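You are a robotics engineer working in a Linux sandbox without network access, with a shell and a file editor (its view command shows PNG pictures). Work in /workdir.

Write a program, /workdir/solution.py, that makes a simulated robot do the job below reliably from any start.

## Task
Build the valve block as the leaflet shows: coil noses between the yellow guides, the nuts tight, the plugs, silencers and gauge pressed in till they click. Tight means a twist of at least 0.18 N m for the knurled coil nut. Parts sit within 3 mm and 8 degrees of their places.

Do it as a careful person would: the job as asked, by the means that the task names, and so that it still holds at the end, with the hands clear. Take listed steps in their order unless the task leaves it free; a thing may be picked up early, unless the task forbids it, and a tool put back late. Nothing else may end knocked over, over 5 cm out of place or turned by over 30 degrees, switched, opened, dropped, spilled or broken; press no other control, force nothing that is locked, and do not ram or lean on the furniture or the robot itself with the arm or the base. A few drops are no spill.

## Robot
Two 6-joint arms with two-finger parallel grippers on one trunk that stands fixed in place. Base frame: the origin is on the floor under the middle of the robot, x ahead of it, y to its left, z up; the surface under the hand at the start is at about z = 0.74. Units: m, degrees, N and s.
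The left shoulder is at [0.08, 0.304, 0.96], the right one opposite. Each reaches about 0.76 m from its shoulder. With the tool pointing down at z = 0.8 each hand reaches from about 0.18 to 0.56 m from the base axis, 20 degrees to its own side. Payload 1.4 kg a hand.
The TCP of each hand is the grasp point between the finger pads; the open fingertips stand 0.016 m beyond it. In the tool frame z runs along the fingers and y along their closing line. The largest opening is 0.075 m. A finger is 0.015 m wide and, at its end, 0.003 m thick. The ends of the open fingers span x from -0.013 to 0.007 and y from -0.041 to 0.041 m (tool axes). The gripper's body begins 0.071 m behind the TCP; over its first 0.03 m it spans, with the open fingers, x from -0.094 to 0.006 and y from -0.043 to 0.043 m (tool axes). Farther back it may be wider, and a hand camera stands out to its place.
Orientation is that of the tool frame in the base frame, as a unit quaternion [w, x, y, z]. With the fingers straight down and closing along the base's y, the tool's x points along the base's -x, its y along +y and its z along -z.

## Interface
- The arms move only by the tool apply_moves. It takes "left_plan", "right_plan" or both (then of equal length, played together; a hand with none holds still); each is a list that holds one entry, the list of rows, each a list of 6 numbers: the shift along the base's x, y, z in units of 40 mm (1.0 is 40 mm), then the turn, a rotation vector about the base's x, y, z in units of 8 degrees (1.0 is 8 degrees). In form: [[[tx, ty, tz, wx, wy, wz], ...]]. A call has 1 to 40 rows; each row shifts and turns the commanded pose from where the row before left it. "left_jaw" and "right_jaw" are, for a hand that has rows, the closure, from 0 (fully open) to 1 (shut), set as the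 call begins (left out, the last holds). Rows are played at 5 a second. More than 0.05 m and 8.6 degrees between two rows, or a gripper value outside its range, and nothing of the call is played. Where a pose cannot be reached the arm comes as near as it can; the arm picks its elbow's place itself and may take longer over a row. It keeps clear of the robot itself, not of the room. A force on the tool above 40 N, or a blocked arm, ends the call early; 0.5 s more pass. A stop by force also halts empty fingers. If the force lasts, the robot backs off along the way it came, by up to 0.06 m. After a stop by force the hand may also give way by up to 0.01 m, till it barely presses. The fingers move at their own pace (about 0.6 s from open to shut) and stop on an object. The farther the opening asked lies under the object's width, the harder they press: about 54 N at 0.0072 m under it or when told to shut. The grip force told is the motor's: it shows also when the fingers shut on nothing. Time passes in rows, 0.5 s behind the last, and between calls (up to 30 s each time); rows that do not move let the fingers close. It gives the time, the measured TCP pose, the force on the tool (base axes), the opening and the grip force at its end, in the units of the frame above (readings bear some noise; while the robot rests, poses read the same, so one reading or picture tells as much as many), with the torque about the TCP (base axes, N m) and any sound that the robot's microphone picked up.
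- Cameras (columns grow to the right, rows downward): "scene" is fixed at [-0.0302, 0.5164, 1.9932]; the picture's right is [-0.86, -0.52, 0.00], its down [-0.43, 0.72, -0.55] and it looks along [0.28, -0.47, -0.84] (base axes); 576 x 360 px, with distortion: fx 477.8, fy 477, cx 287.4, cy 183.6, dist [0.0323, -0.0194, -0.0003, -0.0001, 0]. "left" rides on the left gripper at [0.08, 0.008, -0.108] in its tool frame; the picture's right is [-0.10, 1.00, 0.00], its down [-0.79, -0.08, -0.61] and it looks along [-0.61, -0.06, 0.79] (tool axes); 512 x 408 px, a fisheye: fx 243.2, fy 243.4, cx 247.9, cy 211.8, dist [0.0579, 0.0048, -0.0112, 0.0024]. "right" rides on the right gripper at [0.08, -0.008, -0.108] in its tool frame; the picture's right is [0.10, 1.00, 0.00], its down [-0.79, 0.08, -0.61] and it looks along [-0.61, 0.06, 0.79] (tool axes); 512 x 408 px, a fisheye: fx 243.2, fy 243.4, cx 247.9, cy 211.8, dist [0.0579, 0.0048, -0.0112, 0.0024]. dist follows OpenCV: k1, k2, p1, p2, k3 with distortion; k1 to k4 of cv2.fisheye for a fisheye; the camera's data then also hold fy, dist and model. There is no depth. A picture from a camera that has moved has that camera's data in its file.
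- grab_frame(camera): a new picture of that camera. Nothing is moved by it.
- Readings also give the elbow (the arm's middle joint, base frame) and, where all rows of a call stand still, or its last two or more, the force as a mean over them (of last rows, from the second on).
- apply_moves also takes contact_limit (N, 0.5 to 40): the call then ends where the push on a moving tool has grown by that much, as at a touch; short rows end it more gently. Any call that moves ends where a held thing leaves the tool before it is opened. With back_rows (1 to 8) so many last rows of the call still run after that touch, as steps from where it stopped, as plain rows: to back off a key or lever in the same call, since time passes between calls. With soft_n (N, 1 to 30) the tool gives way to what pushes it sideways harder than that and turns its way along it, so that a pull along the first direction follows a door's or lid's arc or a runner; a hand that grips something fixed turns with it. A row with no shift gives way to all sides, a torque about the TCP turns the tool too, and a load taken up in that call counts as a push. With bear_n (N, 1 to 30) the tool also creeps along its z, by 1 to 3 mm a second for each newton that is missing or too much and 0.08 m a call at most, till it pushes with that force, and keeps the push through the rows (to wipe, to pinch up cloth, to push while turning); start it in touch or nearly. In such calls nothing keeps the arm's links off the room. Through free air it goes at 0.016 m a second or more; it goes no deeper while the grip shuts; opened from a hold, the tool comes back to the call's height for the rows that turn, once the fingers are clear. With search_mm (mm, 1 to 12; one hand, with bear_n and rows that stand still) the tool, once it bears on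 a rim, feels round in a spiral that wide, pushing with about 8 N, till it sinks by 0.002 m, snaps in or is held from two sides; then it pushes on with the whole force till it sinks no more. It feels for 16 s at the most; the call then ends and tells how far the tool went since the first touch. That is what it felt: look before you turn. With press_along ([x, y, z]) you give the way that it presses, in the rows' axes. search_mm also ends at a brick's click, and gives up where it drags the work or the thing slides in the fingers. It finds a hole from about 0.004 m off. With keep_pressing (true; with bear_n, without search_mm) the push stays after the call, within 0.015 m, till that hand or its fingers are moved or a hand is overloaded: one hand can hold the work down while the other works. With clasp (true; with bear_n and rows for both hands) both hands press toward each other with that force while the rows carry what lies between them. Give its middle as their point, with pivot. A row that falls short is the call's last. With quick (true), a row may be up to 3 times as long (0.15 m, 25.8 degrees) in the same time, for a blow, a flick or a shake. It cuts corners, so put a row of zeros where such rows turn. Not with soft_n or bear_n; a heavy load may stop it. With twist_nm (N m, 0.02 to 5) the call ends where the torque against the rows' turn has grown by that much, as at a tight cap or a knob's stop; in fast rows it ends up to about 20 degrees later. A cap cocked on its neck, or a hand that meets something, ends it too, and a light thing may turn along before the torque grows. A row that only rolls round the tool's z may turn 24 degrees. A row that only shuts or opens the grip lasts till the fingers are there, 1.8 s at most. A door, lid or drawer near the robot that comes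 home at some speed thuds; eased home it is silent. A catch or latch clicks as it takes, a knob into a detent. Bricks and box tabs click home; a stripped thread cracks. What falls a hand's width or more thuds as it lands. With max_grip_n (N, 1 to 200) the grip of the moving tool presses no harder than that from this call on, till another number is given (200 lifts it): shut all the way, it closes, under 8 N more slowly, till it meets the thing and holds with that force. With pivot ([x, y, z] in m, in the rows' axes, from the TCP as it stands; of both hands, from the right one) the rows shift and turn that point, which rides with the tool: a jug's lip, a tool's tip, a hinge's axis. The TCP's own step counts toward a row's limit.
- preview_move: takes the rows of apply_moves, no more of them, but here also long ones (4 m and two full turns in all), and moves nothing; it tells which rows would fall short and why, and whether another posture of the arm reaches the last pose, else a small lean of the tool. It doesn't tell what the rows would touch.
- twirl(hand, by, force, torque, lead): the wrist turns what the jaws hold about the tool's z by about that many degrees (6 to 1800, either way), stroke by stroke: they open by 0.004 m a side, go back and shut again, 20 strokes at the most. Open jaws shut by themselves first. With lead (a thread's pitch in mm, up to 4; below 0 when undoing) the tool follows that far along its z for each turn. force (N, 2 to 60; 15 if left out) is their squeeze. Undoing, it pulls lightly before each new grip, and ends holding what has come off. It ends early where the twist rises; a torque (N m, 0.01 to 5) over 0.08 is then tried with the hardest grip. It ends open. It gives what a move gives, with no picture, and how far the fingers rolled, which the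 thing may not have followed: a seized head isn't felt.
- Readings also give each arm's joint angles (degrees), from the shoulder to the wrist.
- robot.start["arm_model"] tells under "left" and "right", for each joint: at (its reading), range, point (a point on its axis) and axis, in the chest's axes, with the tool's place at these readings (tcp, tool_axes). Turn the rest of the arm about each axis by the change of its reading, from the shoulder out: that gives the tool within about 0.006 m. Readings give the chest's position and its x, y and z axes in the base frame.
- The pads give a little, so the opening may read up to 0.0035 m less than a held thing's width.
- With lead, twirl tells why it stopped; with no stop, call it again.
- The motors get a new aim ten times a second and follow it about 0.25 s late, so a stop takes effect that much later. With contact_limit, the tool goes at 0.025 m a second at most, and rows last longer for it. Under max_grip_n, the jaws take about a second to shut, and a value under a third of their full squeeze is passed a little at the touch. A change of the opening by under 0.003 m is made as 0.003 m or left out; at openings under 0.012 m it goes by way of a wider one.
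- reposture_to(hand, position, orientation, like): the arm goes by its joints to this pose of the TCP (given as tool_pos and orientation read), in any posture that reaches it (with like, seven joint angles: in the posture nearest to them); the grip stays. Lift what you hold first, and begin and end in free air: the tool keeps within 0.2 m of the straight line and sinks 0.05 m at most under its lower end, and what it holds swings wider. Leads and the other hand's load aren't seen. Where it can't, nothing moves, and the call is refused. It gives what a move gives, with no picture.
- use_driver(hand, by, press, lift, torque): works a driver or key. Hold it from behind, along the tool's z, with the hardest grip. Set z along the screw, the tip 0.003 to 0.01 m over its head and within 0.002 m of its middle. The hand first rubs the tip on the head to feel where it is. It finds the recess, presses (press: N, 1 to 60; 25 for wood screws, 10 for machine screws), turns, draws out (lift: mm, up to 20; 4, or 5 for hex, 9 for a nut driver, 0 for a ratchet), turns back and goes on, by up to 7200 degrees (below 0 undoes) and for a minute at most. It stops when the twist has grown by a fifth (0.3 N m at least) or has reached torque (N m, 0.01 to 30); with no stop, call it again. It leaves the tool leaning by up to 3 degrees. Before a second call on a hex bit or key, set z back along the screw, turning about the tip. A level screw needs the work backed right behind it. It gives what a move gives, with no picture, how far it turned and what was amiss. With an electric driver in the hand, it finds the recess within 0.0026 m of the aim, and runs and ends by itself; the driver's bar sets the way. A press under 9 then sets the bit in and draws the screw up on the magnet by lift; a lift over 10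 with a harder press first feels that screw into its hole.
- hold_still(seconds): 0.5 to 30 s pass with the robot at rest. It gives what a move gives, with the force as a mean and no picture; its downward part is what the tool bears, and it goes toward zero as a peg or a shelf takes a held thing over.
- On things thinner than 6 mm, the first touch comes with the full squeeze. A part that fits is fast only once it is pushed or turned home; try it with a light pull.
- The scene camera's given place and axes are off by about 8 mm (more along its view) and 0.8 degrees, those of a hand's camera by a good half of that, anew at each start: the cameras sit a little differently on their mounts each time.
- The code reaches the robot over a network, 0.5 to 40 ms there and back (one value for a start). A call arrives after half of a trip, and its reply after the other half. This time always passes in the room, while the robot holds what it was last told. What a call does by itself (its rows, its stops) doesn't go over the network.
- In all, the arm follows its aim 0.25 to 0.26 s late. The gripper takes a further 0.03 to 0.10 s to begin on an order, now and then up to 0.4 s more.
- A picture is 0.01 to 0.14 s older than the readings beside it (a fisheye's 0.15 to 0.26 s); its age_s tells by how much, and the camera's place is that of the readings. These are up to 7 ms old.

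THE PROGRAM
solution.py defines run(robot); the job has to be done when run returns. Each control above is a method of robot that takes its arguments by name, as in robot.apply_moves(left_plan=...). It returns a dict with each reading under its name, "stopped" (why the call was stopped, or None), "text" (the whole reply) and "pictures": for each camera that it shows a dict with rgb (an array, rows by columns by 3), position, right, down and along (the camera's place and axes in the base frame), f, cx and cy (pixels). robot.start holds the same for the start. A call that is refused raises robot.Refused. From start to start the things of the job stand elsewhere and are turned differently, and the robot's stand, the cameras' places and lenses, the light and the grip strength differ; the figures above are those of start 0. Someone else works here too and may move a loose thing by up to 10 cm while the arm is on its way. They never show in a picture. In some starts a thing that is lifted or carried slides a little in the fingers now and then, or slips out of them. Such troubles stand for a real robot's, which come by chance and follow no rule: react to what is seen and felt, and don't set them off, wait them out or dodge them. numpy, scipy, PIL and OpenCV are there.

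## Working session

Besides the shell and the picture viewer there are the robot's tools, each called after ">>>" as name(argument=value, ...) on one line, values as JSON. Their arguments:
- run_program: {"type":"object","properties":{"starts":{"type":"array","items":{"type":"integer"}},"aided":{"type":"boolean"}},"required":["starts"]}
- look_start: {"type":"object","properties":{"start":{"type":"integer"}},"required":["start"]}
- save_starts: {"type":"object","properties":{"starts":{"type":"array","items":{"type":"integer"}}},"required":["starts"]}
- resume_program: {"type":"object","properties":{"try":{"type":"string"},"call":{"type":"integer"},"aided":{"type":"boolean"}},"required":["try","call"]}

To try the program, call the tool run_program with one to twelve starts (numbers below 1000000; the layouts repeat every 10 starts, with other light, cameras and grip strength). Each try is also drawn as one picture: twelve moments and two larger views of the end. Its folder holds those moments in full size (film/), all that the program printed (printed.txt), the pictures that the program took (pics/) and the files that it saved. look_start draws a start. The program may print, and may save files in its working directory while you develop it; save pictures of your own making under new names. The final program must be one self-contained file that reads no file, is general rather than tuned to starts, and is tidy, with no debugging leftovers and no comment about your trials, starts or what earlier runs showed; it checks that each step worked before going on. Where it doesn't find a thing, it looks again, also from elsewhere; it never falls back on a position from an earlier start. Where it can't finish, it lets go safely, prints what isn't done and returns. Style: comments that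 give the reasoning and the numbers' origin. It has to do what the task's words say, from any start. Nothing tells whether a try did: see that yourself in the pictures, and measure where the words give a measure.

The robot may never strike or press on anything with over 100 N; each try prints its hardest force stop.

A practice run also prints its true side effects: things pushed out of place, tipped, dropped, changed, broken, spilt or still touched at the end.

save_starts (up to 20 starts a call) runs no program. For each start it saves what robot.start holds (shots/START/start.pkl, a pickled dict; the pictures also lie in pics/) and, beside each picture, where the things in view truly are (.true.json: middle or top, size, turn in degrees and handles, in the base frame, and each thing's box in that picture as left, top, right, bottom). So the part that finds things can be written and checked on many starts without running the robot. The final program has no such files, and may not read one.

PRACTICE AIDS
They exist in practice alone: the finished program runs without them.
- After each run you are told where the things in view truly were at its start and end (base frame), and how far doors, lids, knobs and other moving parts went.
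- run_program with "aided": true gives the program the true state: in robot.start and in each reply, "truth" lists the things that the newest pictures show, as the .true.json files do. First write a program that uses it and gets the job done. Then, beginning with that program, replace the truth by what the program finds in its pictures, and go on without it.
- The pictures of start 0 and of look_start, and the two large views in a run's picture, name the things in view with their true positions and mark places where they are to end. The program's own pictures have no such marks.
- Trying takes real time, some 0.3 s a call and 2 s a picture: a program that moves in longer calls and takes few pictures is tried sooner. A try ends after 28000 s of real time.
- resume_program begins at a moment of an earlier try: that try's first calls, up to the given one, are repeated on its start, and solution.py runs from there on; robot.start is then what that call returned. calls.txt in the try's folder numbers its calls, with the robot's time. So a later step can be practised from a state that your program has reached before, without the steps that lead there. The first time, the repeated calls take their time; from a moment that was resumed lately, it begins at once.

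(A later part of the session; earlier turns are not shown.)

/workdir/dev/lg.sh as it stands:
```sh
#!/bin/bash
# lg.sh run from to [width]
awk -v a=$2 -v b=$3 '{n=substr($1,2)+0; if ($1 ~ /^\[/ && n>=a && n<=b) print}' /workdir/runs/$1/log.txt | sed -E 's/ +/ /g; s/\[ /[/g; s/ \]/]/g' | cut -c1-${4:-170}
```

View /workdir/dev/m.png

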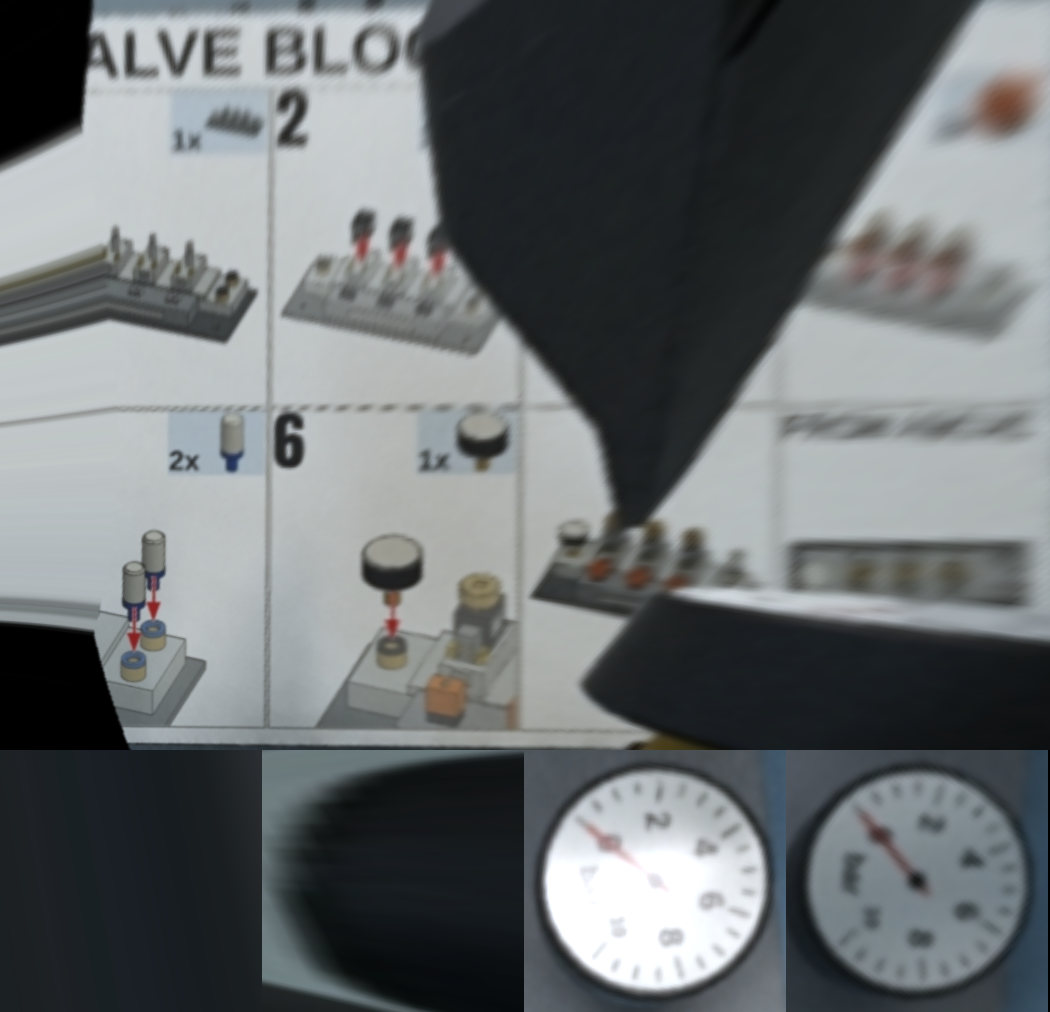

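>>> run_program(starts=[50,51,52,53,54,55,56,57,58,59], aided=true)

```text
start 50: the program ran to its end; ended at 1401 s after 666 calls; force stops 0; side effects: none; picture: runs/027_start50/film.png
truly, at the start (base frame, m): valve manifold middle [0.448, -0.192, 0.791], turned 7.0 degrees; solenoid coil middle [0.538, 0.142, 0.765], turned -73.0 degrees; solenoid coil middle [0.555, 0.085, 0.765], turned -73.0 degrees; solenoid coil middle [0.572, 0.027, 0.765], turned -73.0 degrees; knurled coil nut middle [0.474, 0.123, 0.758], turned -73.0 degrees; knurled coil nut middle [0.492, 0.066, 0.758], turned -73.0 degrees; knurled coil nut middle [0.509, 0.023, 0.759], turned 107.0 degrees; indicator plug middle [0.455, -0.372, 0.764], turned -90.0 degrees; indicator plug middle [0.445, -0.417, 0.764], turned -118.0 degrees; indicator plug middle [0.443, -0.496, 0.764], turned 96.0 degrees; silencer middle [0.521, -0.372, 0.773], turned -90.0 degrees; silencer middle [0.522, -0.432, 0.773], turned -90.0 degrees; pressure gauge middle [0.522, -0.492, 0.771], turned -90.0 degrees; fittings holder middle [0.492, -0.432, 0.752], turned -90.0 degrees; solenoid holder middle [0.526, 0.076, 0.749], turned -73.0 degrees
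truly, at the end (base frame, m): valve manifold middle [0.448, -0.192, 0.791], turned 7.0 degrees; solenoid coil middle [0.502, -0.165, 0.817], turned 7.0 degrees; solenoid coil middle [0.445, -0.173, 0.817], turned 7.0 degrees; solenoid coil middle [0.387, -0.181, 0.817], turned 7.0 degrees; knurled coil nut middle [0.445, -0.167, 0.84], turned -37.0 degrees; knurled coil nut middle [0.502, -0.159, 0.84], turned -33.0 degrees; knurled coil nut middle [0.387, -0.174, 0.84], turned 104.0 degrees; indicator plug middle [0.51, -0.223, 0.794], turned -173.0 degrees; indicator plug middle [0.395, -0.238, 0.794], turned 7.0 degrees; indicator plug middle [0.452, -0.23, 0.794], turned -173.0 degrees; silencer middle [0.564, -0.174, 0.796], turned -40.0 degrees; silencer middle [0.559, -0.134, 0.796], turned 0.0 degrees; pressure gauge middle [0.328, -0.186, 0.794], turned -23.0 degrees; solenoid holder middle [0.526, 0.076, 0.749], turned -73.0 degrees; fittings holder middle [0.492, -0.432, 0.752], turned -90.0 degrees
home 12

start 51: the program ran to its end; ended at 1721 s after 842 calls; force stops 0; side effects: none; picture: runs/027_start51/film.png
truly, at the start (base frame, m): valve manifold middle [0.53, 0.104, 0.791], turned 99.0 degrees; solenoid coil middle [0.598, 0.462, 0.765], turned -70.0 degrees; solenoid coil middle [0.618, 0.406, 0.765], turned -70.0 degrees; solenoid coil middle [0.639, 0.349, 0.765], turned -70.0 degrees; knurled coil nut middle [0.541, 0.462, 0.758], turned -47.0 degrees; knurled coil nut middle [0.556, 0.383, 0.758], turned -70.0 degrees; knurled coil nut middle [0.577, 0.327, 0.758], turned -70.0 degrees; indicator plug middle [0.435, -0.125, 0.764], turned -74.0 degrees; indicator plug middle [0.452, -0.182, 0.764],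 turned -74.0 degrees; indicator plug middle [0.469, -0.24, 0.764], turned -74.0 degrees; silencer middle [0.498, -0.106, 0.773], turned -74.0 degrees; silencer middle [0.515, -0.163, 0.773], turned -74.0 degrees; pressure gauge middle [0.532, -0.221, 0.771], turned -74.0 degrees; fittings holder middle [0.486, -0.172, 0.752], turned -74.0 degrees; solenoid holder middle [0.59, 0.396, 0.749], turned -70.0 degrees
truly, at the end (base frame, m): valve manifold middle [0.53, 0.104, 0.791], turned 99.0 degrees; solenoid coil middle [0.52, 0.043, 0.817], turned 101.0 degrees; solenoid coil middle [0.502, 0.158, 0.817], turned 98.0 degrees; solenoid coil middle [0.51, 0.101, 0.817], turned 99.0 degrees; knurled coil nut middle [0.504, 0.1, 0.84], turned -101.0 degrees; knurled coil nut middle [0.513, 0.042, 0.84], turned -120.0 degrees; knurled coil nut middle [0.496, 0.157, 0.84], turned -108.0 degrees; indicator plug middle [0.568, 0.11, 0.794], turned -81.0 degrees; indicator plug middle [0.559, 0.167, 0.795], turned -82.0 degrees; indicator plug middle [0.577, 0.052, 0.795], turned -82.0 degrees; silencer middle [0.47, 0.214, 0.796], turned -108.0 degrees; silencer middle [0.509, 0.22, 0.796], turned -88.0 degrees; pressure gauge middle [0.526, -0.016, 0.794], turned -76.0 degrees; fittings holder middle [0.486, -0.172, 0.752], turned -74.0 degrees
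home 12

start 52: the program ran to its end; ended at 1930 s after 893 calls; force stops 0; side effects: none; picture: runs/027_start52/film.png
truly, at the start (base frame, m): valve manifold middle [0.439, -0.182, 0.791], turned -2.0 degrees; solenoid coil middle [0.453, 0.282, 0.765], turned -66.0 degrees; solenoid coil middle [0.477, 0.227, 0.765], turned -66.0 degrees; solenoid coil middle [0.502, 0.172, 0.765], turned -66.0 degrees; knurled coil nut middle [0.393, 0.255, 0.758], turned -66.0 degrees; knurled coil nut middle [0.403, 0.189, 0.758], turned 56.0 degrees; knurled coil nut middle [0.425, 0.133, 0.758], turned 112.0 degrees; indicator plug middle [0.432, -0.316, 0.764], turned -80.0 degrees; indicator plug middle [0.442, -0.375, 0.764], turned -80.0 degrees; indicator plug middle [0.452, -0.434, 0.764], turned -80.0 degrees; silencer middle [0.497, -0.305, 0.773], turned -80.0 degrees; silencer middle [0.507, -0.364, 0.773], turned -80.0 degrees; pressure gauge middle [0.517, -0.423, 0.771], turned -80.0 degrees; solenoid holder middle [0.45, 0.215, 0.749], turned -66.0 degrees; fittings holder middle [0.477, -0.369, 0.752], turned -80.0 degrees
truly, at the end (base frame, m): valve manifold middle [0.439, -0.182, 0.791], turned -2.0 degrees; solenoid coil middle [0.381, -0.159, 0.817], turned -2.0 degrees; solenoid coil middle [0.498, -0.164, 0.817], turned -4.0 degrees; solenoid coil middle [0.439, -0.162, 0.817], turned -1.0 degrees; knurled coil nut middle [0.382, -0.153, 0.84], turned -100.0 degrees; knurled coil nut middle [0.44, -0.156, 0.84], turned 64.0 degrees; knurled coil nut middle [0.498, -0.158, 0.84], turned 22.0 degrees; indicator plug middle [0.495, -0.222, 0.794], turned -2.0 degrees; indicator plug middle [0.437, -0.22, 0.795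], turned -2.0 degrees; indicator plug middle [0.379, -0.217, 0.794], turned -2.0 degrees; silencer middle [0.557, -0.183, 0.796], turned -116.0 degrees; silencer middle [0.558, -0.144, 0.796], turned -114.0 degrees; pressure gauge middle [0.322, -0.155, 0.794], turned 65.0 degrees; solenoid holder middle [0.45, 0.215, 0.749], turned -66.0 degrees; fittings holder middle [0.478, -0.369, 0.752], turned -81.0 degrees
home 12

start 53: the program ran to its end; ended at 1905 s after 937 calls; force stops 0; side effects: none; picture: runs/027_start53/film.png
truly, at the start (base frame, m): valve manifold middle [0.548, 0.109, 0.791], turned 94.0 degrees; solenoid coil middle [0.649, 0.446, 0.765], turned -103.0 degrees; solenoid coil middle [0.636, 0.388, 0.765], turned -103.0 degrees; solenoid coil middle [0.622, 0.329, 0.765], turned -103.0 degrees; knurled coil nut middle [0.564, 0.447, 0.758], turned -176.0 degrees; knurled coil nut middle [0.571, 0.403, 0.758], turned -103.0 degrees; knurled coil nut middle [0.558, 0.344, 0.758], turned -103.0 degrees; indicator plug middle [0.443, -0.126, 0.764], turned -77.0 degrees; indicator plug middle [0.441, -0.204, 0.764], turned 158.0 degrees; indicator plug middle [0.469, -0.243, 0.764], turned -77.0 degrees; silencer middle [0.507, -0.112, 0.773], turned -77.0 degrees; silencer middle [0.521, -0.17, 0.773], turned -77.0 degrees; pressure gauge middle [0.534, -0.229, 0.771], turned -77.0 degrees; fittings holder middle [0.491, -0.177, 0.752], turned -77.0 degrees
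truly, at the end (base frame, m): valve manifold middle [0.548, 0.109, 0.791], turned 94.0 degrees; solenoid coil middle [0.528, 0.107, 0.817], turned 96.0 degrees; solenoid coil middle [0.524, 0.165, 0.817], turned 93.0 degrees; solenoid coil middle [0.531, 0.049, 0.817], turned 95.0 degrees; knurled coil nut middle [0.526, 0.049, 0.84], turned 164.0 degrees; knurled coil nut middle [0.518, 0.165, 0.84], turned -168.0 degrees; knurled coil nut middle [0.522, 0.107, 0.84], turned 9.0 degrees; indicator plug middle [0.586, 0.111, 0.795], turned -85.0 degrees; indicator plug middle [0.59, 0.053, 0.795], turned 94.0 degrees; indicator plug middle [0.583, 0.169, 0.795], turned 94.0 degrees; silencer middle [0.538, 0.226, 0.796], turned -107.0 degrees; silencer middle [0.498, 0.224, 0.796], turned -8.0 degrees; pressure gauge middle [0.534, -0.01, 0.794], turned -28.0 degrees; fittings holder middle [0.491, -0.177, 0.752], turned -77.0 degrees; solenoid holder middle [0.606, 0.394, 0.749], turned -103.0 degrees
home 12

start 54: the program ran to its end; ended at 2282 s after 1012 calls; force stops 0; side effects: none; picture: runs/027_start54/film.png
truly, at the start (base frame, m): valve manifold middle [0.546, -0.014, 0.791], turned -127.0 degrees; solenoid coil middle [0.544, 0.328, 0.765], turned -158.0 degrees; solenoid coil middle [0.523, 0.284, 0.765], turned -122.0 degrees; solenoid coil middle [0.491, 0.233, 0.765], turned -122.0 degrees; knurled coil nut middle [0.499, 0.369, 0.758], turned -122.0 degrees; knurled coil nut middle [0.448, 0.321, 0.758], turned 79.0 degrees; knurled coil nut middle [0.435, 0.268, 0.758], turned -122.0 degrees; indicator plug middle [0.561, -0.243, 0.764], turned -99.0 degrees; indicator plug middle [0.552, -0.302, 0.764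], turned -99.0 degrees; indicator plug middle [0.543, -0.361, 0.764], turned -99.0 degrees; silencer middle [0.627, -0.253, 0.773], turned -99.0 degrees; silencer middle [0.617, -0.313, 0.773], turned -99.0 degrees; pressure gauge middle [0.608, -0.372, 0.771], turned -99.0 degrees; solenoid holder middle [0.498, 0.299, 0.749], turned -122.0 degrees
truly, at the end (base frame, m): valve manifold middle [0.547, -0.014, 0.791], turned -127.0 degrees; solenoid coil middle [0.528, -0.072, 0.817], turned -126.0 degrees; solenoid coil middle [0.563, -0.026, 0.817], turned -125.0 degrees; solenoid coil middle [0.597, 0.02, 0.817], turned -129.0 degrees; knurled coil nut middle [0.602, 0.017, 0.84], turned 171.0 degrees; knurled coil nut middle [0.567, -0.03, 0.84], turned -10.0 degrees; knurled coil nut middle [0.532, -0.076, 0.84], turned 179.0 degrees; indicator plug middle [0.481, -0.038, 0.795], turned -127.0 degrees; indicator plug middle [0.551, 0.055, 0.795], turned -127.0 degrees; indicator plug middle [0.516, 0.009, 0.795], turned -127.0 degrees; silencer middle [0.478, -0.11, 0.796], turned -21.0 degrees; silencer middle [0.51, -0.134, 0.796], turned -155.0 degrees; pressure gauge middle [0.635, 0.067, 0.794], turned 65.0 degrees; solenoid holder middle [0.497, 0.299, 0.749], turned -122.0 degrees; fittings holder middle [0.588, -0.308, 0.752], turned -99.0 degrees
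home 12

start 55: the program ran to its end; ended at 2599 s after 1277 calls; force stops 0; side effects: none; picture: runs/027_start55/film.png
truly, at the start (base frame, m): valve manifold middle [0.557, 0.02, 0.791], turned -144.0 degrees; solenoid coil middle [0.531, 0.372, 0.765], turned -64.0 degrees; solenoid coil middle [0.557, 0.318, 0.765], turned -64.0 degrees; solenoid coil middle [0.583, 0.264, 0.765], turned -64.0 degrees; knurled coil nut middle [0.471, 0.344, 0.758], turned -64.0 degrees; knurled coil nut middle [0.497, 0.29, 0.758], turned -64.0 degrees; knurled coil nut middle [0.499, 0.243, 0.758], turned 47.0 degrees; indicator plug middle [0.443, -0.22, 0.764], turned -100.0 degrees; indicator plug middle [0.423, -0.259, 0.764], turned 97.0 degrees; indicator plug middle [0.421, -0.338, 0.764], turned -100.0 degrees; silencer middle [0.508, -0.232, 0.773], turned -100.0 degrees; silencer middle [0.497, -0.291, 0.773], turned -100.0 degrees; pressure gauge middle [0.486, -0.35, 0.771], turned -100.0 degrees; fittings holder middle [0.467, -0.285, 0.752], turned -100.0 degrees; solenoid holder middle [0.53, 0.305, 0.749], turned -64.0 degrees
truly, at the end (base frame, m): valve manifold middle [0.557, 0.02, 0.791], turned -144.0 degrees; solenoid coil middle [0.57, 0.004, 0.817], turned -145.0 degrees; solenoid coil middle [0.523, -0.031, 0.817], turned -142.0 degrees; solenoid coil middle [0.615, 0.039, 0.817], turned -142.0 degrees; knurled coil nut middle [0.619, 0.034, 0.84], turned -175.0 degrees; knurled coil nut middle [0.573, -0.001, 0.84], turned -30.0 degrees; knurled coil nut middle [0.526, -0.035, 0.84], turned -5.0 degrees; indicator plug middle [0.581, 0.085, 0.795], turned -144.0 degrees; indicator plug middle [0.488, 0.016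, 0.795], turned 38.0 degrees; indicator plug middle [0.534, 0.051, 0.794], turned -144.0 degrees; silencer middle [0.464, -0.052, 0.796], turned 60.0 degrees; silencer middle [0.488, -0.085, 0.796], turned 49.0 degrees; pressure gauge middle [0.665, 0.072, 0.794], turned -79.0 degrees; fittings holder middle [0.467, -0.285, 0.752], turned -101.0 degrees; solenoid holder middle [0.529, 0.305, 0.749], turned -64.0 degrees
home 12

start 56: the program ran to its end; ended at 1436 s after 654 calls; force stops 0; side effects: none; picture: runs/027_start56/film.png
truly, at the start (base frame, m): valve manifold middle [0.454, -0.18, 0.791], turned 157.0 degrees; solenoid coil middle [0.565, 0.172, 0.765], turned -59.0 degrees; solenoid coil middle [0.586, 0.11, 0.765], turned -116.0 degrees; solenoid coil middle [0.627, 0.069, 0.765], turned -59.0 degrees; knurled coil nut middle [0.514, 0.153, 0.759], turned -87.0 degrees; knurled coil nut middle [0.539, 0.087, 0.758], turned -59.0 degrees; knurled coil nut middle [0.57, 0.035, 0.758], turned -59.0 degrees; indicator plug middle [0.442, -0.346, 0.764], turned 161.0 degrees; indicator plug middle [0.425, -0.403, 0.764], turned -89.0 degrees; indicator plug middle [0.426, -0.463, 0.764], turned -89.0 degrees; silencer middle [0.489, -0.342, 0.773], turned -89.0 degrees; silencer middle [0.489, -0.386, 0.773], turned -47.0 degrees; pressure gauge middle [0.492, -0.462, 0.771], turned -89.0 degrees; fittings holder middle [0.461, -0.403, 0.752], turned -89.0 degrees; solenoid holder middle [0.57, 0.105, 0.749], turned -59.0 degrees
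truly, at the end (base frame, m): valve manifold middle [0.454, -0.18, 0.791], turned 157.0 degrees; solenoid coil middle [0.446, -0.198, 0.817], turned 157.0 degrees; solenoid coil middle [0.499, -0.221, 0.817], turned 158.0 degrees; solenoid coil middle [0.393, -0.175, 0.817], turned 157.0 degrees; knurled coil nut middle [0.391, -0.181, 0.84], turned -96.0 degrees; knurled coil nut middle [0.444, -0.204, 0.84], turned -59.0 degrees; knurled coil nut middle [0.498, -0.226, 0.84], turned -50.0 degrees; indicator plug middle [0.522, -0.167, 0.794], turned 157.0 degrees; indicator plug middle [0.469, -0.145, 0.794], turned -23.0 degrees; indicator plug middle [0.415, -0.122, 0.795], turned -22.0 degrees; silencer middle [0.344, -0.137, 0.796], turned 72.0 degrees; silencer middle [0.329, -0.174, 0.796], turned 44.0 degrees; pressure gauge middle [0.554, -0.246, 0.794], turned -18.0 degrees; fittings holder middle [0.46, -0.403, 0.752], turned -89.0 degrees; solenoid holder middle [0.57, 0.105, 0.749], turned -59.0 degrees
home 12

start 57: the program ran to its end; ended at 2175 s after 1034 calls; force stops 1, the hardest at 40 N; side effects: none; picture: runs/027_start57/film.png
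truly, at the start (base frame, m): valve manifold middle [0.585, 0.125, 0.791], turned -167.0 degrees; solenoid coil middle [0.599, 0.459, 0.765], turned -114.0 degrees; solenoid coil middle [0.575, 0.404, 0.765], turned -114.0 degrees; solenoid coil middle [0.55, 0.35, 0.765], turned -114.0 degrees; knurled coil nut middle [0.523, 0.483, 0.758], turned -18.0 degrees; knurled coil nut middle [0.514, 0.431, 0.758], turned -114.0 degrees; knurled coil nut middle [0.49, 0.376, 0.758], turned -114.0 degrees; indicator plug middle [0.522, -0.077, 0.764], turned -118.0 degrees; indicator plug middle [0.493, -0.13, 0.764], turned -118.0 degrees; indicator plug middle [0.465, -0.183, 0.764], turned -118.0 degrees; silencer middle [0.58, -0.109, 0.773], turned -118.0 degrees; silencer middle [0.558, -0.177, 0.773], turned -102.0 degrees; pressure gauge middle [0.523, -0.214, 0.771], turned -118.0 degrees; solenoid holder middle [0.547, 0.417, 0.749], turned -114.0 degrees; fittings holder middle [0.525, -0.147, 0.752], turned -118.0 degrees
truly, at the end (base frame, m): valve manifold middle [0.585, 0.125, 0.791], turned -167.0 degrees; solenoid coil middle [0.533, 0.092, 0.817], turned -165.0 degrees; solenoid coil middle [0.645, 0.119, 0.817], turned -169.0 degrees; solenoid coil middle [0.59, 0.105, 0.817], turned -165.0 degrees; knurled coil nut middle [0.534, 0.087, 0.84], turned -62.0 degrees; knurled coil nut middle [0.591, 0.1, 0.84], turned 159.0 degrees; knurled coil nut middle [0.647, 0.113, 0.84], turned 175.0 degrees; indicator plug middle [0.576, 0.162, 0.794], turned -167.0 degrees; indicator plug middle [0.519, 0.149, 0.795], turned -167.0 degrees; indicator plug middle [0.632, 0.175, 0.795], turned -167.0 degrees; silencer middle [0.47, 0.096, 0.796], turned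 -96.0 degrees; silencer middle [0.479, 0.057, 0.796], turned -17.0 degrees; pressure gauge middle [0.705, 0.13, 0.794], turned -126.0 degrees; fittings holder middle [0.525, -0.147, 0.752], turned -118.0 degrees; solenoid holder middle [0.547, 0.417, 0.749], turned -114.0 degrees
home 12

start 58: the program ran to its end; ended at 1435 s after 653 calls; force stops 0; side effects: none; picture: runs/027_start58/film.png
truly, at the start (base frame, m): valve manifold middle [0.404, -0.239, 0.791], turned -179.0 degrees; solenoid coil middle [0.447, 0.153, 0.765], turned -53.0 degrees; solenoid coil middle [0.483, 0.105, 0.765], turned -53.0 degrees; solenoid coil middle [0.521, 0.036, 0.765], turned 81.0 degrees; knurled coil nut middle [0.394, 0.113, 0.758], turned -53.0 degrees; knurled coil nut middle [0.432, 0.052, 0.759], turned 114.0 degrees; knurled coil nut middle [0.467, 0.018, 0.758], turned -53.0 degrees; indicator plug middle [0.367, -0.372, 0.764], turned -79.0 degrees; indicator plug middle [0.356, -0.417, 0.764], turned 15.0 degrees; indicator plug middle [0.389, -0.49, 0.764], turned -79.0 degrees; silencer middle [0.432, -0.36, 0.773], turned -79.0 degrees; silencer middle [0.443, -0.419, 0.773], turned -79.0 degrees; pressure gauge middle [0.454, -0.478, 0.771], turned -79.0 degrees; fittings holder middle [0.413, -0.425, 0.752], turned -79.0 degrees; solenoid holder middle [0.459, 0.087, 0.749], turned -53.0 degrees
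truly, at the end (base frame, m): valve manifold middle [0.404, -0.239, 0.791], turned -179.0 degrees; solenoid coil middle [0.404, -0.259, 0.817], turned -179.0 degrees; solenoid coil middle [0.346, -0.26, 0.817], turned -179.0 degrees; solenoid coil middle [0.462, -0.258, 0.817], turned -179.0 degrees; knurled coil nut middle [0.463, -0.264, 0.84], turned -149.0 degrees; knurled coil nut middle [0.405, -0.265, 0.84], turned -117.0 degrees; knurled coil nut middle [0.347, -0.266, 0.84], turned 126.0 degrees; indicator plug middle [0.345, -0.202, 0.794], turned 1.0 degrees; indicator plug middle [0.461, -0.2, 0.794], turned 1.0 degrees; indicator plug middle [0.403, -0.201, 0.795], turned 1.0 degrees; silencer middle [0.286, -0.244, 0.796], turned -118.0 degrees; silencer middle [0.287, -0.284, 0.796], turned -60.0 degrees; pressure gauge middle [0.523, -0.259, 0.794], turned -143.0 degrees; fittings holder middle [0.413, -0.425, 0.752], turned -79.0 degrees; solenoid holder middle [0.459, 0.087, 0.749], turned -53.0 degrees
home 12

start 59: the program ran to its end; ended at 1586 s after 756 calls; force stops 0; side effects: none; picture: runs/027_start59/film.png
truly, at the start (base frame, m): valve manifold middle [0.5, -0.156, 0.791], turned 158.0 degrees; solenoid coil middle [0.572, 0.2, 0.765], turned -102.0 degrees; solenoid coil middle [0.559, 0.142, 0.765], turned -102.0 degrees; solenoid coil middle [0.546, 0.083, 0.765], turned -102.0 degrees; knurled coil nut middle [0.507, 0.214, 0.758], turned -102.0 degrees; knurled coil nut middle [0.494, 0.156, 0.758], turned -102.0 degrees; knurled coil nut middle [0.49, 0.112, 0.758], turned 72.0 degrees; indicator plug middle [0.574, -0.334, 0.764], turned -89.0 degrees; indicator plug middle [0.574, -0.394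, 0.764], turned -89.0 degrees; indicator plug middle [0.575, -0.454, 0.764], turned -89.0 degrees; silencer middle [0.64, -0.333, 0.773], turned -89.0 degrees; silencer middle [0.64, -0.393, 0.773], turned -89.0 degrees; pressure gauge middle [0.641, -0.453, 0.771], turned -89.0 degrees; solenoid holder middle [0.529, 0.148, 0.749], turned -102.0 degrees
truly, at the end (base frame, m): valve manifold middle [0.5, -0.156, 0.791], turned 158.0 degrees; solenoid coil middle [0.492, -0.175, 0.817], turned 158.0 degrees; solenoid coil middle [0.438, -0.153, 0.817], turned 158.0 degrees; solenoid coil middle [0.547, -0.196, 0.817], turned 159.0 degrees; knurled coil nut middle [0.49, -0.18, 0.84], turned -72.0 degrees; knurled coil nut middle [0.436, -0.159, 0.84], turned -120.0 degrees; knurled coil nut middle [0.544, -0.202, 0.84], turned 78.0 degrees; indicator plug middle [0.567, -0.142, 0.794], turned -21.0 degrees; indicator plug middle [0.513, -0.121, 0.795], turned -22.0 degrees; indicator plug middle [0.46, -0.099, 0.794], turned -22.0 degrees; silencer middle [0.389, -0.115, 0.796], turned -123.0 degrees; silencer middle [0.374, -0.152, 0.796], turned -94.0 degrees; pressure gauge middle [0.601, -0.22, 0.794], turned -73.0 degrees; solenoid holder middle [0.53, 0.148, 0.749], turned -102.0 degrees
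home 12
```

```bash
cd /workdir && ls && cat dev/tr.sh && dev/tr.sh 027 2>&1 | cut -c1-220 | head -120
```

```text
dev
log.txt
pics
runs
shots
solution.py
src
start0
#!/bin/bash
for d in /workdir/runs/$1_start*; do echo "== ${d##*/} $(grep -c '] take ' $d/log.txt) takes, $(grep -c feel_in $d/log.txt) feels, $(grep -c '] hunt' $d/log.txt) hunts, $(grep -c thud $d/log.txt) thuds $(grep -o 'WALL [0-9]*' $d/log.txt)"; grep -E "TROUBLE|Traceback" $d/log.txt | sed -E 's/TROUBLE //; s/; the commanded.*//' | cut -c1-110 | awk '{k=$0; sub(/^[^]]*\]/,"",k); if(k==p){n++}else{if(n)print "   x"n+1; print; n=0}; p=k} END{if(n)print "   x"n+1}'; done
== 027_start50 13 takes, 0 feels, 0 hunts, 0 thuds WALL 2069
[121 232] the hand does not get down to the nut 
== 027_start51 16 takes, 2 feels, 0 hunts, 0 thuds WALL 2471
[512 1099] a holder has been moved 
== 027_start52 18 takes, 1 feels, 4 hunts, 0 thuds WALL 2692
[135 284] a holder has been moved 
[161 338] the part slipped out of the fingers 
   x2
== 027_start53 18 takes, 1 feels, 0 hunts, 0 thuds WALL 2598
[402 834] a holder has been moved 
[461 930] the fingers missed the nut 
[591 1225] a holder has been moved 
== 027_start54 14 takes, 1 feels, 1 hunts, 0 thuds WALL 3173
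[362 827] the nut hangs from the fingertips 
[962 2177] the gauge hangs from the fingertips 
== 027_start55 18 takes, 2 feels, 4 hunts, 0 thuds WALL 3581
[523 1042] the fingers missed the nut 
[924 1883] the plug is no longer there 
[962 1949] the plug is not where it was 
== 027_start56 13 takes, 1 feels, 0 hunts, 0 thuds WALL 2094
== 027_start57 12 takes, 0 feels, 0 hunts, 0 thuds WALL 3018
[718 1524] stopped in row 2 (left hand): the force on the tool passed its limit at 40 N (the readings are from
== 027_start58 13 takes, 1 feels, 0 hunts, 0 thuds WALL 2116
[27 80] a holder has been moved 
== 027_start59 16 takes, 0 feels, 0 hunts, 0 thuds WALL 2288
```

```bash
cd /workdir && wc -l src/*.py
```

```text
   100 src/10_geom.py
   371 src/20_vision.py
    95 src/25_search.py
    81 src/30_things.py
   133 src/40_kinematics.py
    75 src/45_hand.py
   193 src/50_arm.py
   429 src/60_world.py
   263 src/70_plan.py
   459 src/80_job.py
  2199 total
```

```bash
cd /workdir && dev/lg.sh 027_start57 690 740 220 | grep -v "stops so far\|head pan" | head -120
```

```text
[690 1464] play l 4 tool [545.1 75.1 858.3] F [-1. 0.6 -0.6] w 36.8
[691 1466] play l 4 tool [545. 75. 858.7] F [-2. 2. -0.7] w 36.8
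[692 1467] play l 4 tool [545.5 74.9 859.7] F [-2.6 2.2 0.3] w 36.8
[693 1468] play l 1 tool [541.5 76.7 860.1] F [4.8 -2.1 1.] w 24.8
[694 1469] play l 2 tool [541.6 76.7 859.8] F [-3.1 2.7 -0.6] w 24.8
[695 1477] play l 21 tool [544. 85.5 858.4] F [-4.4 1.6 0.5] w 24.8
[696 1478] play l 1 tool [546.6 83.8 860.7] F [-2.2 -0.2 -0.7] w 36.8
[697 1485] play l 23 tool [543.7 75.2 856.1] F [-1.5 1.1 -0.4] w 36.8
[697 1485] TURN 160 25 0.15 None
[698 1486] play l 4 tool [545.1 74.8 857.3] F [1.4 -1.4 0.5] w 36.8
[699 1488] play l 4 tool [545.3 74.8 858.9] F [-2.5 1.3 0.1] w 36.8
[700 1489] play l 4 tool [545.4 74.8 859.] F [-2. 1.5 -0.2] w 36.8
[701 1490] play l 4 tool [545.4 74.8 859.] F [-2.5 0.8 -0.7] w 36.8
[702 1492] play l 4 tool [545.4 74.8 859.] F [-2.8 2.1 -1.4] w 36.8
[703 1493] play l 1 tool [541.7 76.5 859.4] F [5.3 -3.9 2.5] w 24.8
[704 1494] play l 2 tool [542. 76.4 859.5] F [-0.2 0.1 0.1] w 25.2
[705 1503] play l 21 tool [543.8 85.3 858.2] F [-3.4 0.4 0.1] w 24.8
[706 1505] play l 1 tool [547.2 83.5 859.6] F [1. -0.8 -0.3] w 36.8
[707 1512] play l 23 tool [543.8 75.4 855.8] F [-2.3 2.3 -0.5] w 36.8
[707 1512] TURN 160 25 0.15 None
[709 1513] look ma0.59/928 seen 0 sh-1.00 tool [544. 76.2 856.1] ERR [-0.2 0.6 3.3] tilt 0 TRUE [0.2 -0.6 3.5] yaw 149 
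[710 1515] play l 4 tool [546.3 75.2 858.3] F [-2.4 2.1 -1.] w 37.2
[711 1516] play l 4 tool [546.5 75.2 859.2] F [6.3 -3.1 0.9] w 37.2
[712 1517] play l 4 tool [546. 74.7 858.8] F [0.1 0.3 1.4] w 36.8
[713 1519] play l 4 tool [546.1 74.7 859.4] F [1.2 -0.6 0.5] w 36.8
[714 1520] play l 4 tool [546.1 74.7 859.4] F [1.8 0.3 0.6] w 36.8
[715 1521] play l 1 tool [543.8 76.4 859.2] F [-10.8 6.8 -0.7] w 24.8
[716 1522] play l 2 tool [542.4 77.6 856.7] F [-31.5 17.4 -0.2] w 24.8
[718 1524] TROUBLE stopped in row 2 (left hand): the force on the tool passed its limit at 40 N (the readings are from after the stop); the commanded pose is now the measured one 
[718 1524] recover
[719 1525] play l 1 tool [545.3 78.5 854.1] F [3.1 -1.4 0.2] w 36.0
[720 1527] play l 6 tool [543.5 79.2 877.5] F [-1.3 1.1 -1.3] w 36.0
[720 1527] fit_part nut [543. 81. 833.]
[722 1528] FINDHOLDER fittings holder True [530.7 -119.2 740.]
[722 1528] look fi0.29/93 pl0.96/27 si0.20/10 ma0.61/1060 seen 0 sh-1.00 tool [542.5 78.7 876.4] ERR [-0.2 0.6 3.3] tilt 0 TRUE [0.2 -0.6 3.5] yaw 131 
[722 1528] look_at 200 50
[723 1533] play l 10 tool [534.5 73.5 919.9] F [-5.2 3.7 -3.] w 75.2
[725 1534] FINDHOLDER fittings holder False [515.8 -113. 740.]
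[725 1534] look fi0.32/141 pl0.16/55 si0.13/23 si0.30/86 ga0.14/113 ma0.64/974 seen 0 sh0.37 tool [534.7 73.3 920.6] ERR [-0.2 0.6 -3.5] tilt 0 TRUE [0.2 -0.6 3.5] yaw 131 
[725 1534] MEASURE nut 3.6 sh 0.62 ERR [-0.2 0.6 0.1] tilt 0 TRUE [0.2 -0.6 3.5] yaw 131
[725 1534] tighten nut [543. 81. 833.]
[725 1534] strokes nut [543. 81. 833.]
[726 1540] play l 9 tool [538.8 76.1 882.] F [-9.2 8.3 -2.2] w 36.8
[729 1542] look ma0.58/776 seen 0 sh-1.00 tool [539.5 75.8 883.3] ERR [-0.2 0.6 0.1] tilt 0 TRUE [0.2 -0.6 3.5] yaw 131 
[730 1545] play l 7 tool [538.2 77.1 850.9] F [1.1 -0.6 -0.2] w 36.8
[731 1546] play l 4 tool [538.1 77.1 851.] F [1.6 0. -0.5] w 36.8
[732 1548] play l 4 tool [538.1 76.6 850.9] F [1. 0.3 0.5] w 36.8
[733 1549] play l 4 tool [538.8 76.2 851.5] F [1. 0.2 0.8] w 36.8
[734 1550] play l 1 tool [540. 76.6 852.6] F [8.6 -6.6 1.9] w 24.8
[735 1551] play l 2 tool [539.5 76.9 852.2] F [-2.3 2.7 -1.] w 24.8
[737 1565] play l 21 tool [544. 87.1 851.3] F [-4. 0.6 0.3] w 24.8
[738 1566] play l 1 tool [544.2 87.2 851.3] F [3. -0.9 0.5] w 36.8
[740 1577] play l 24 tool [539. 75.4 855.4] F [-2.3 2.8 -0.9] w 36.8
[740 1577] TURN 160 25 0.15 None
```

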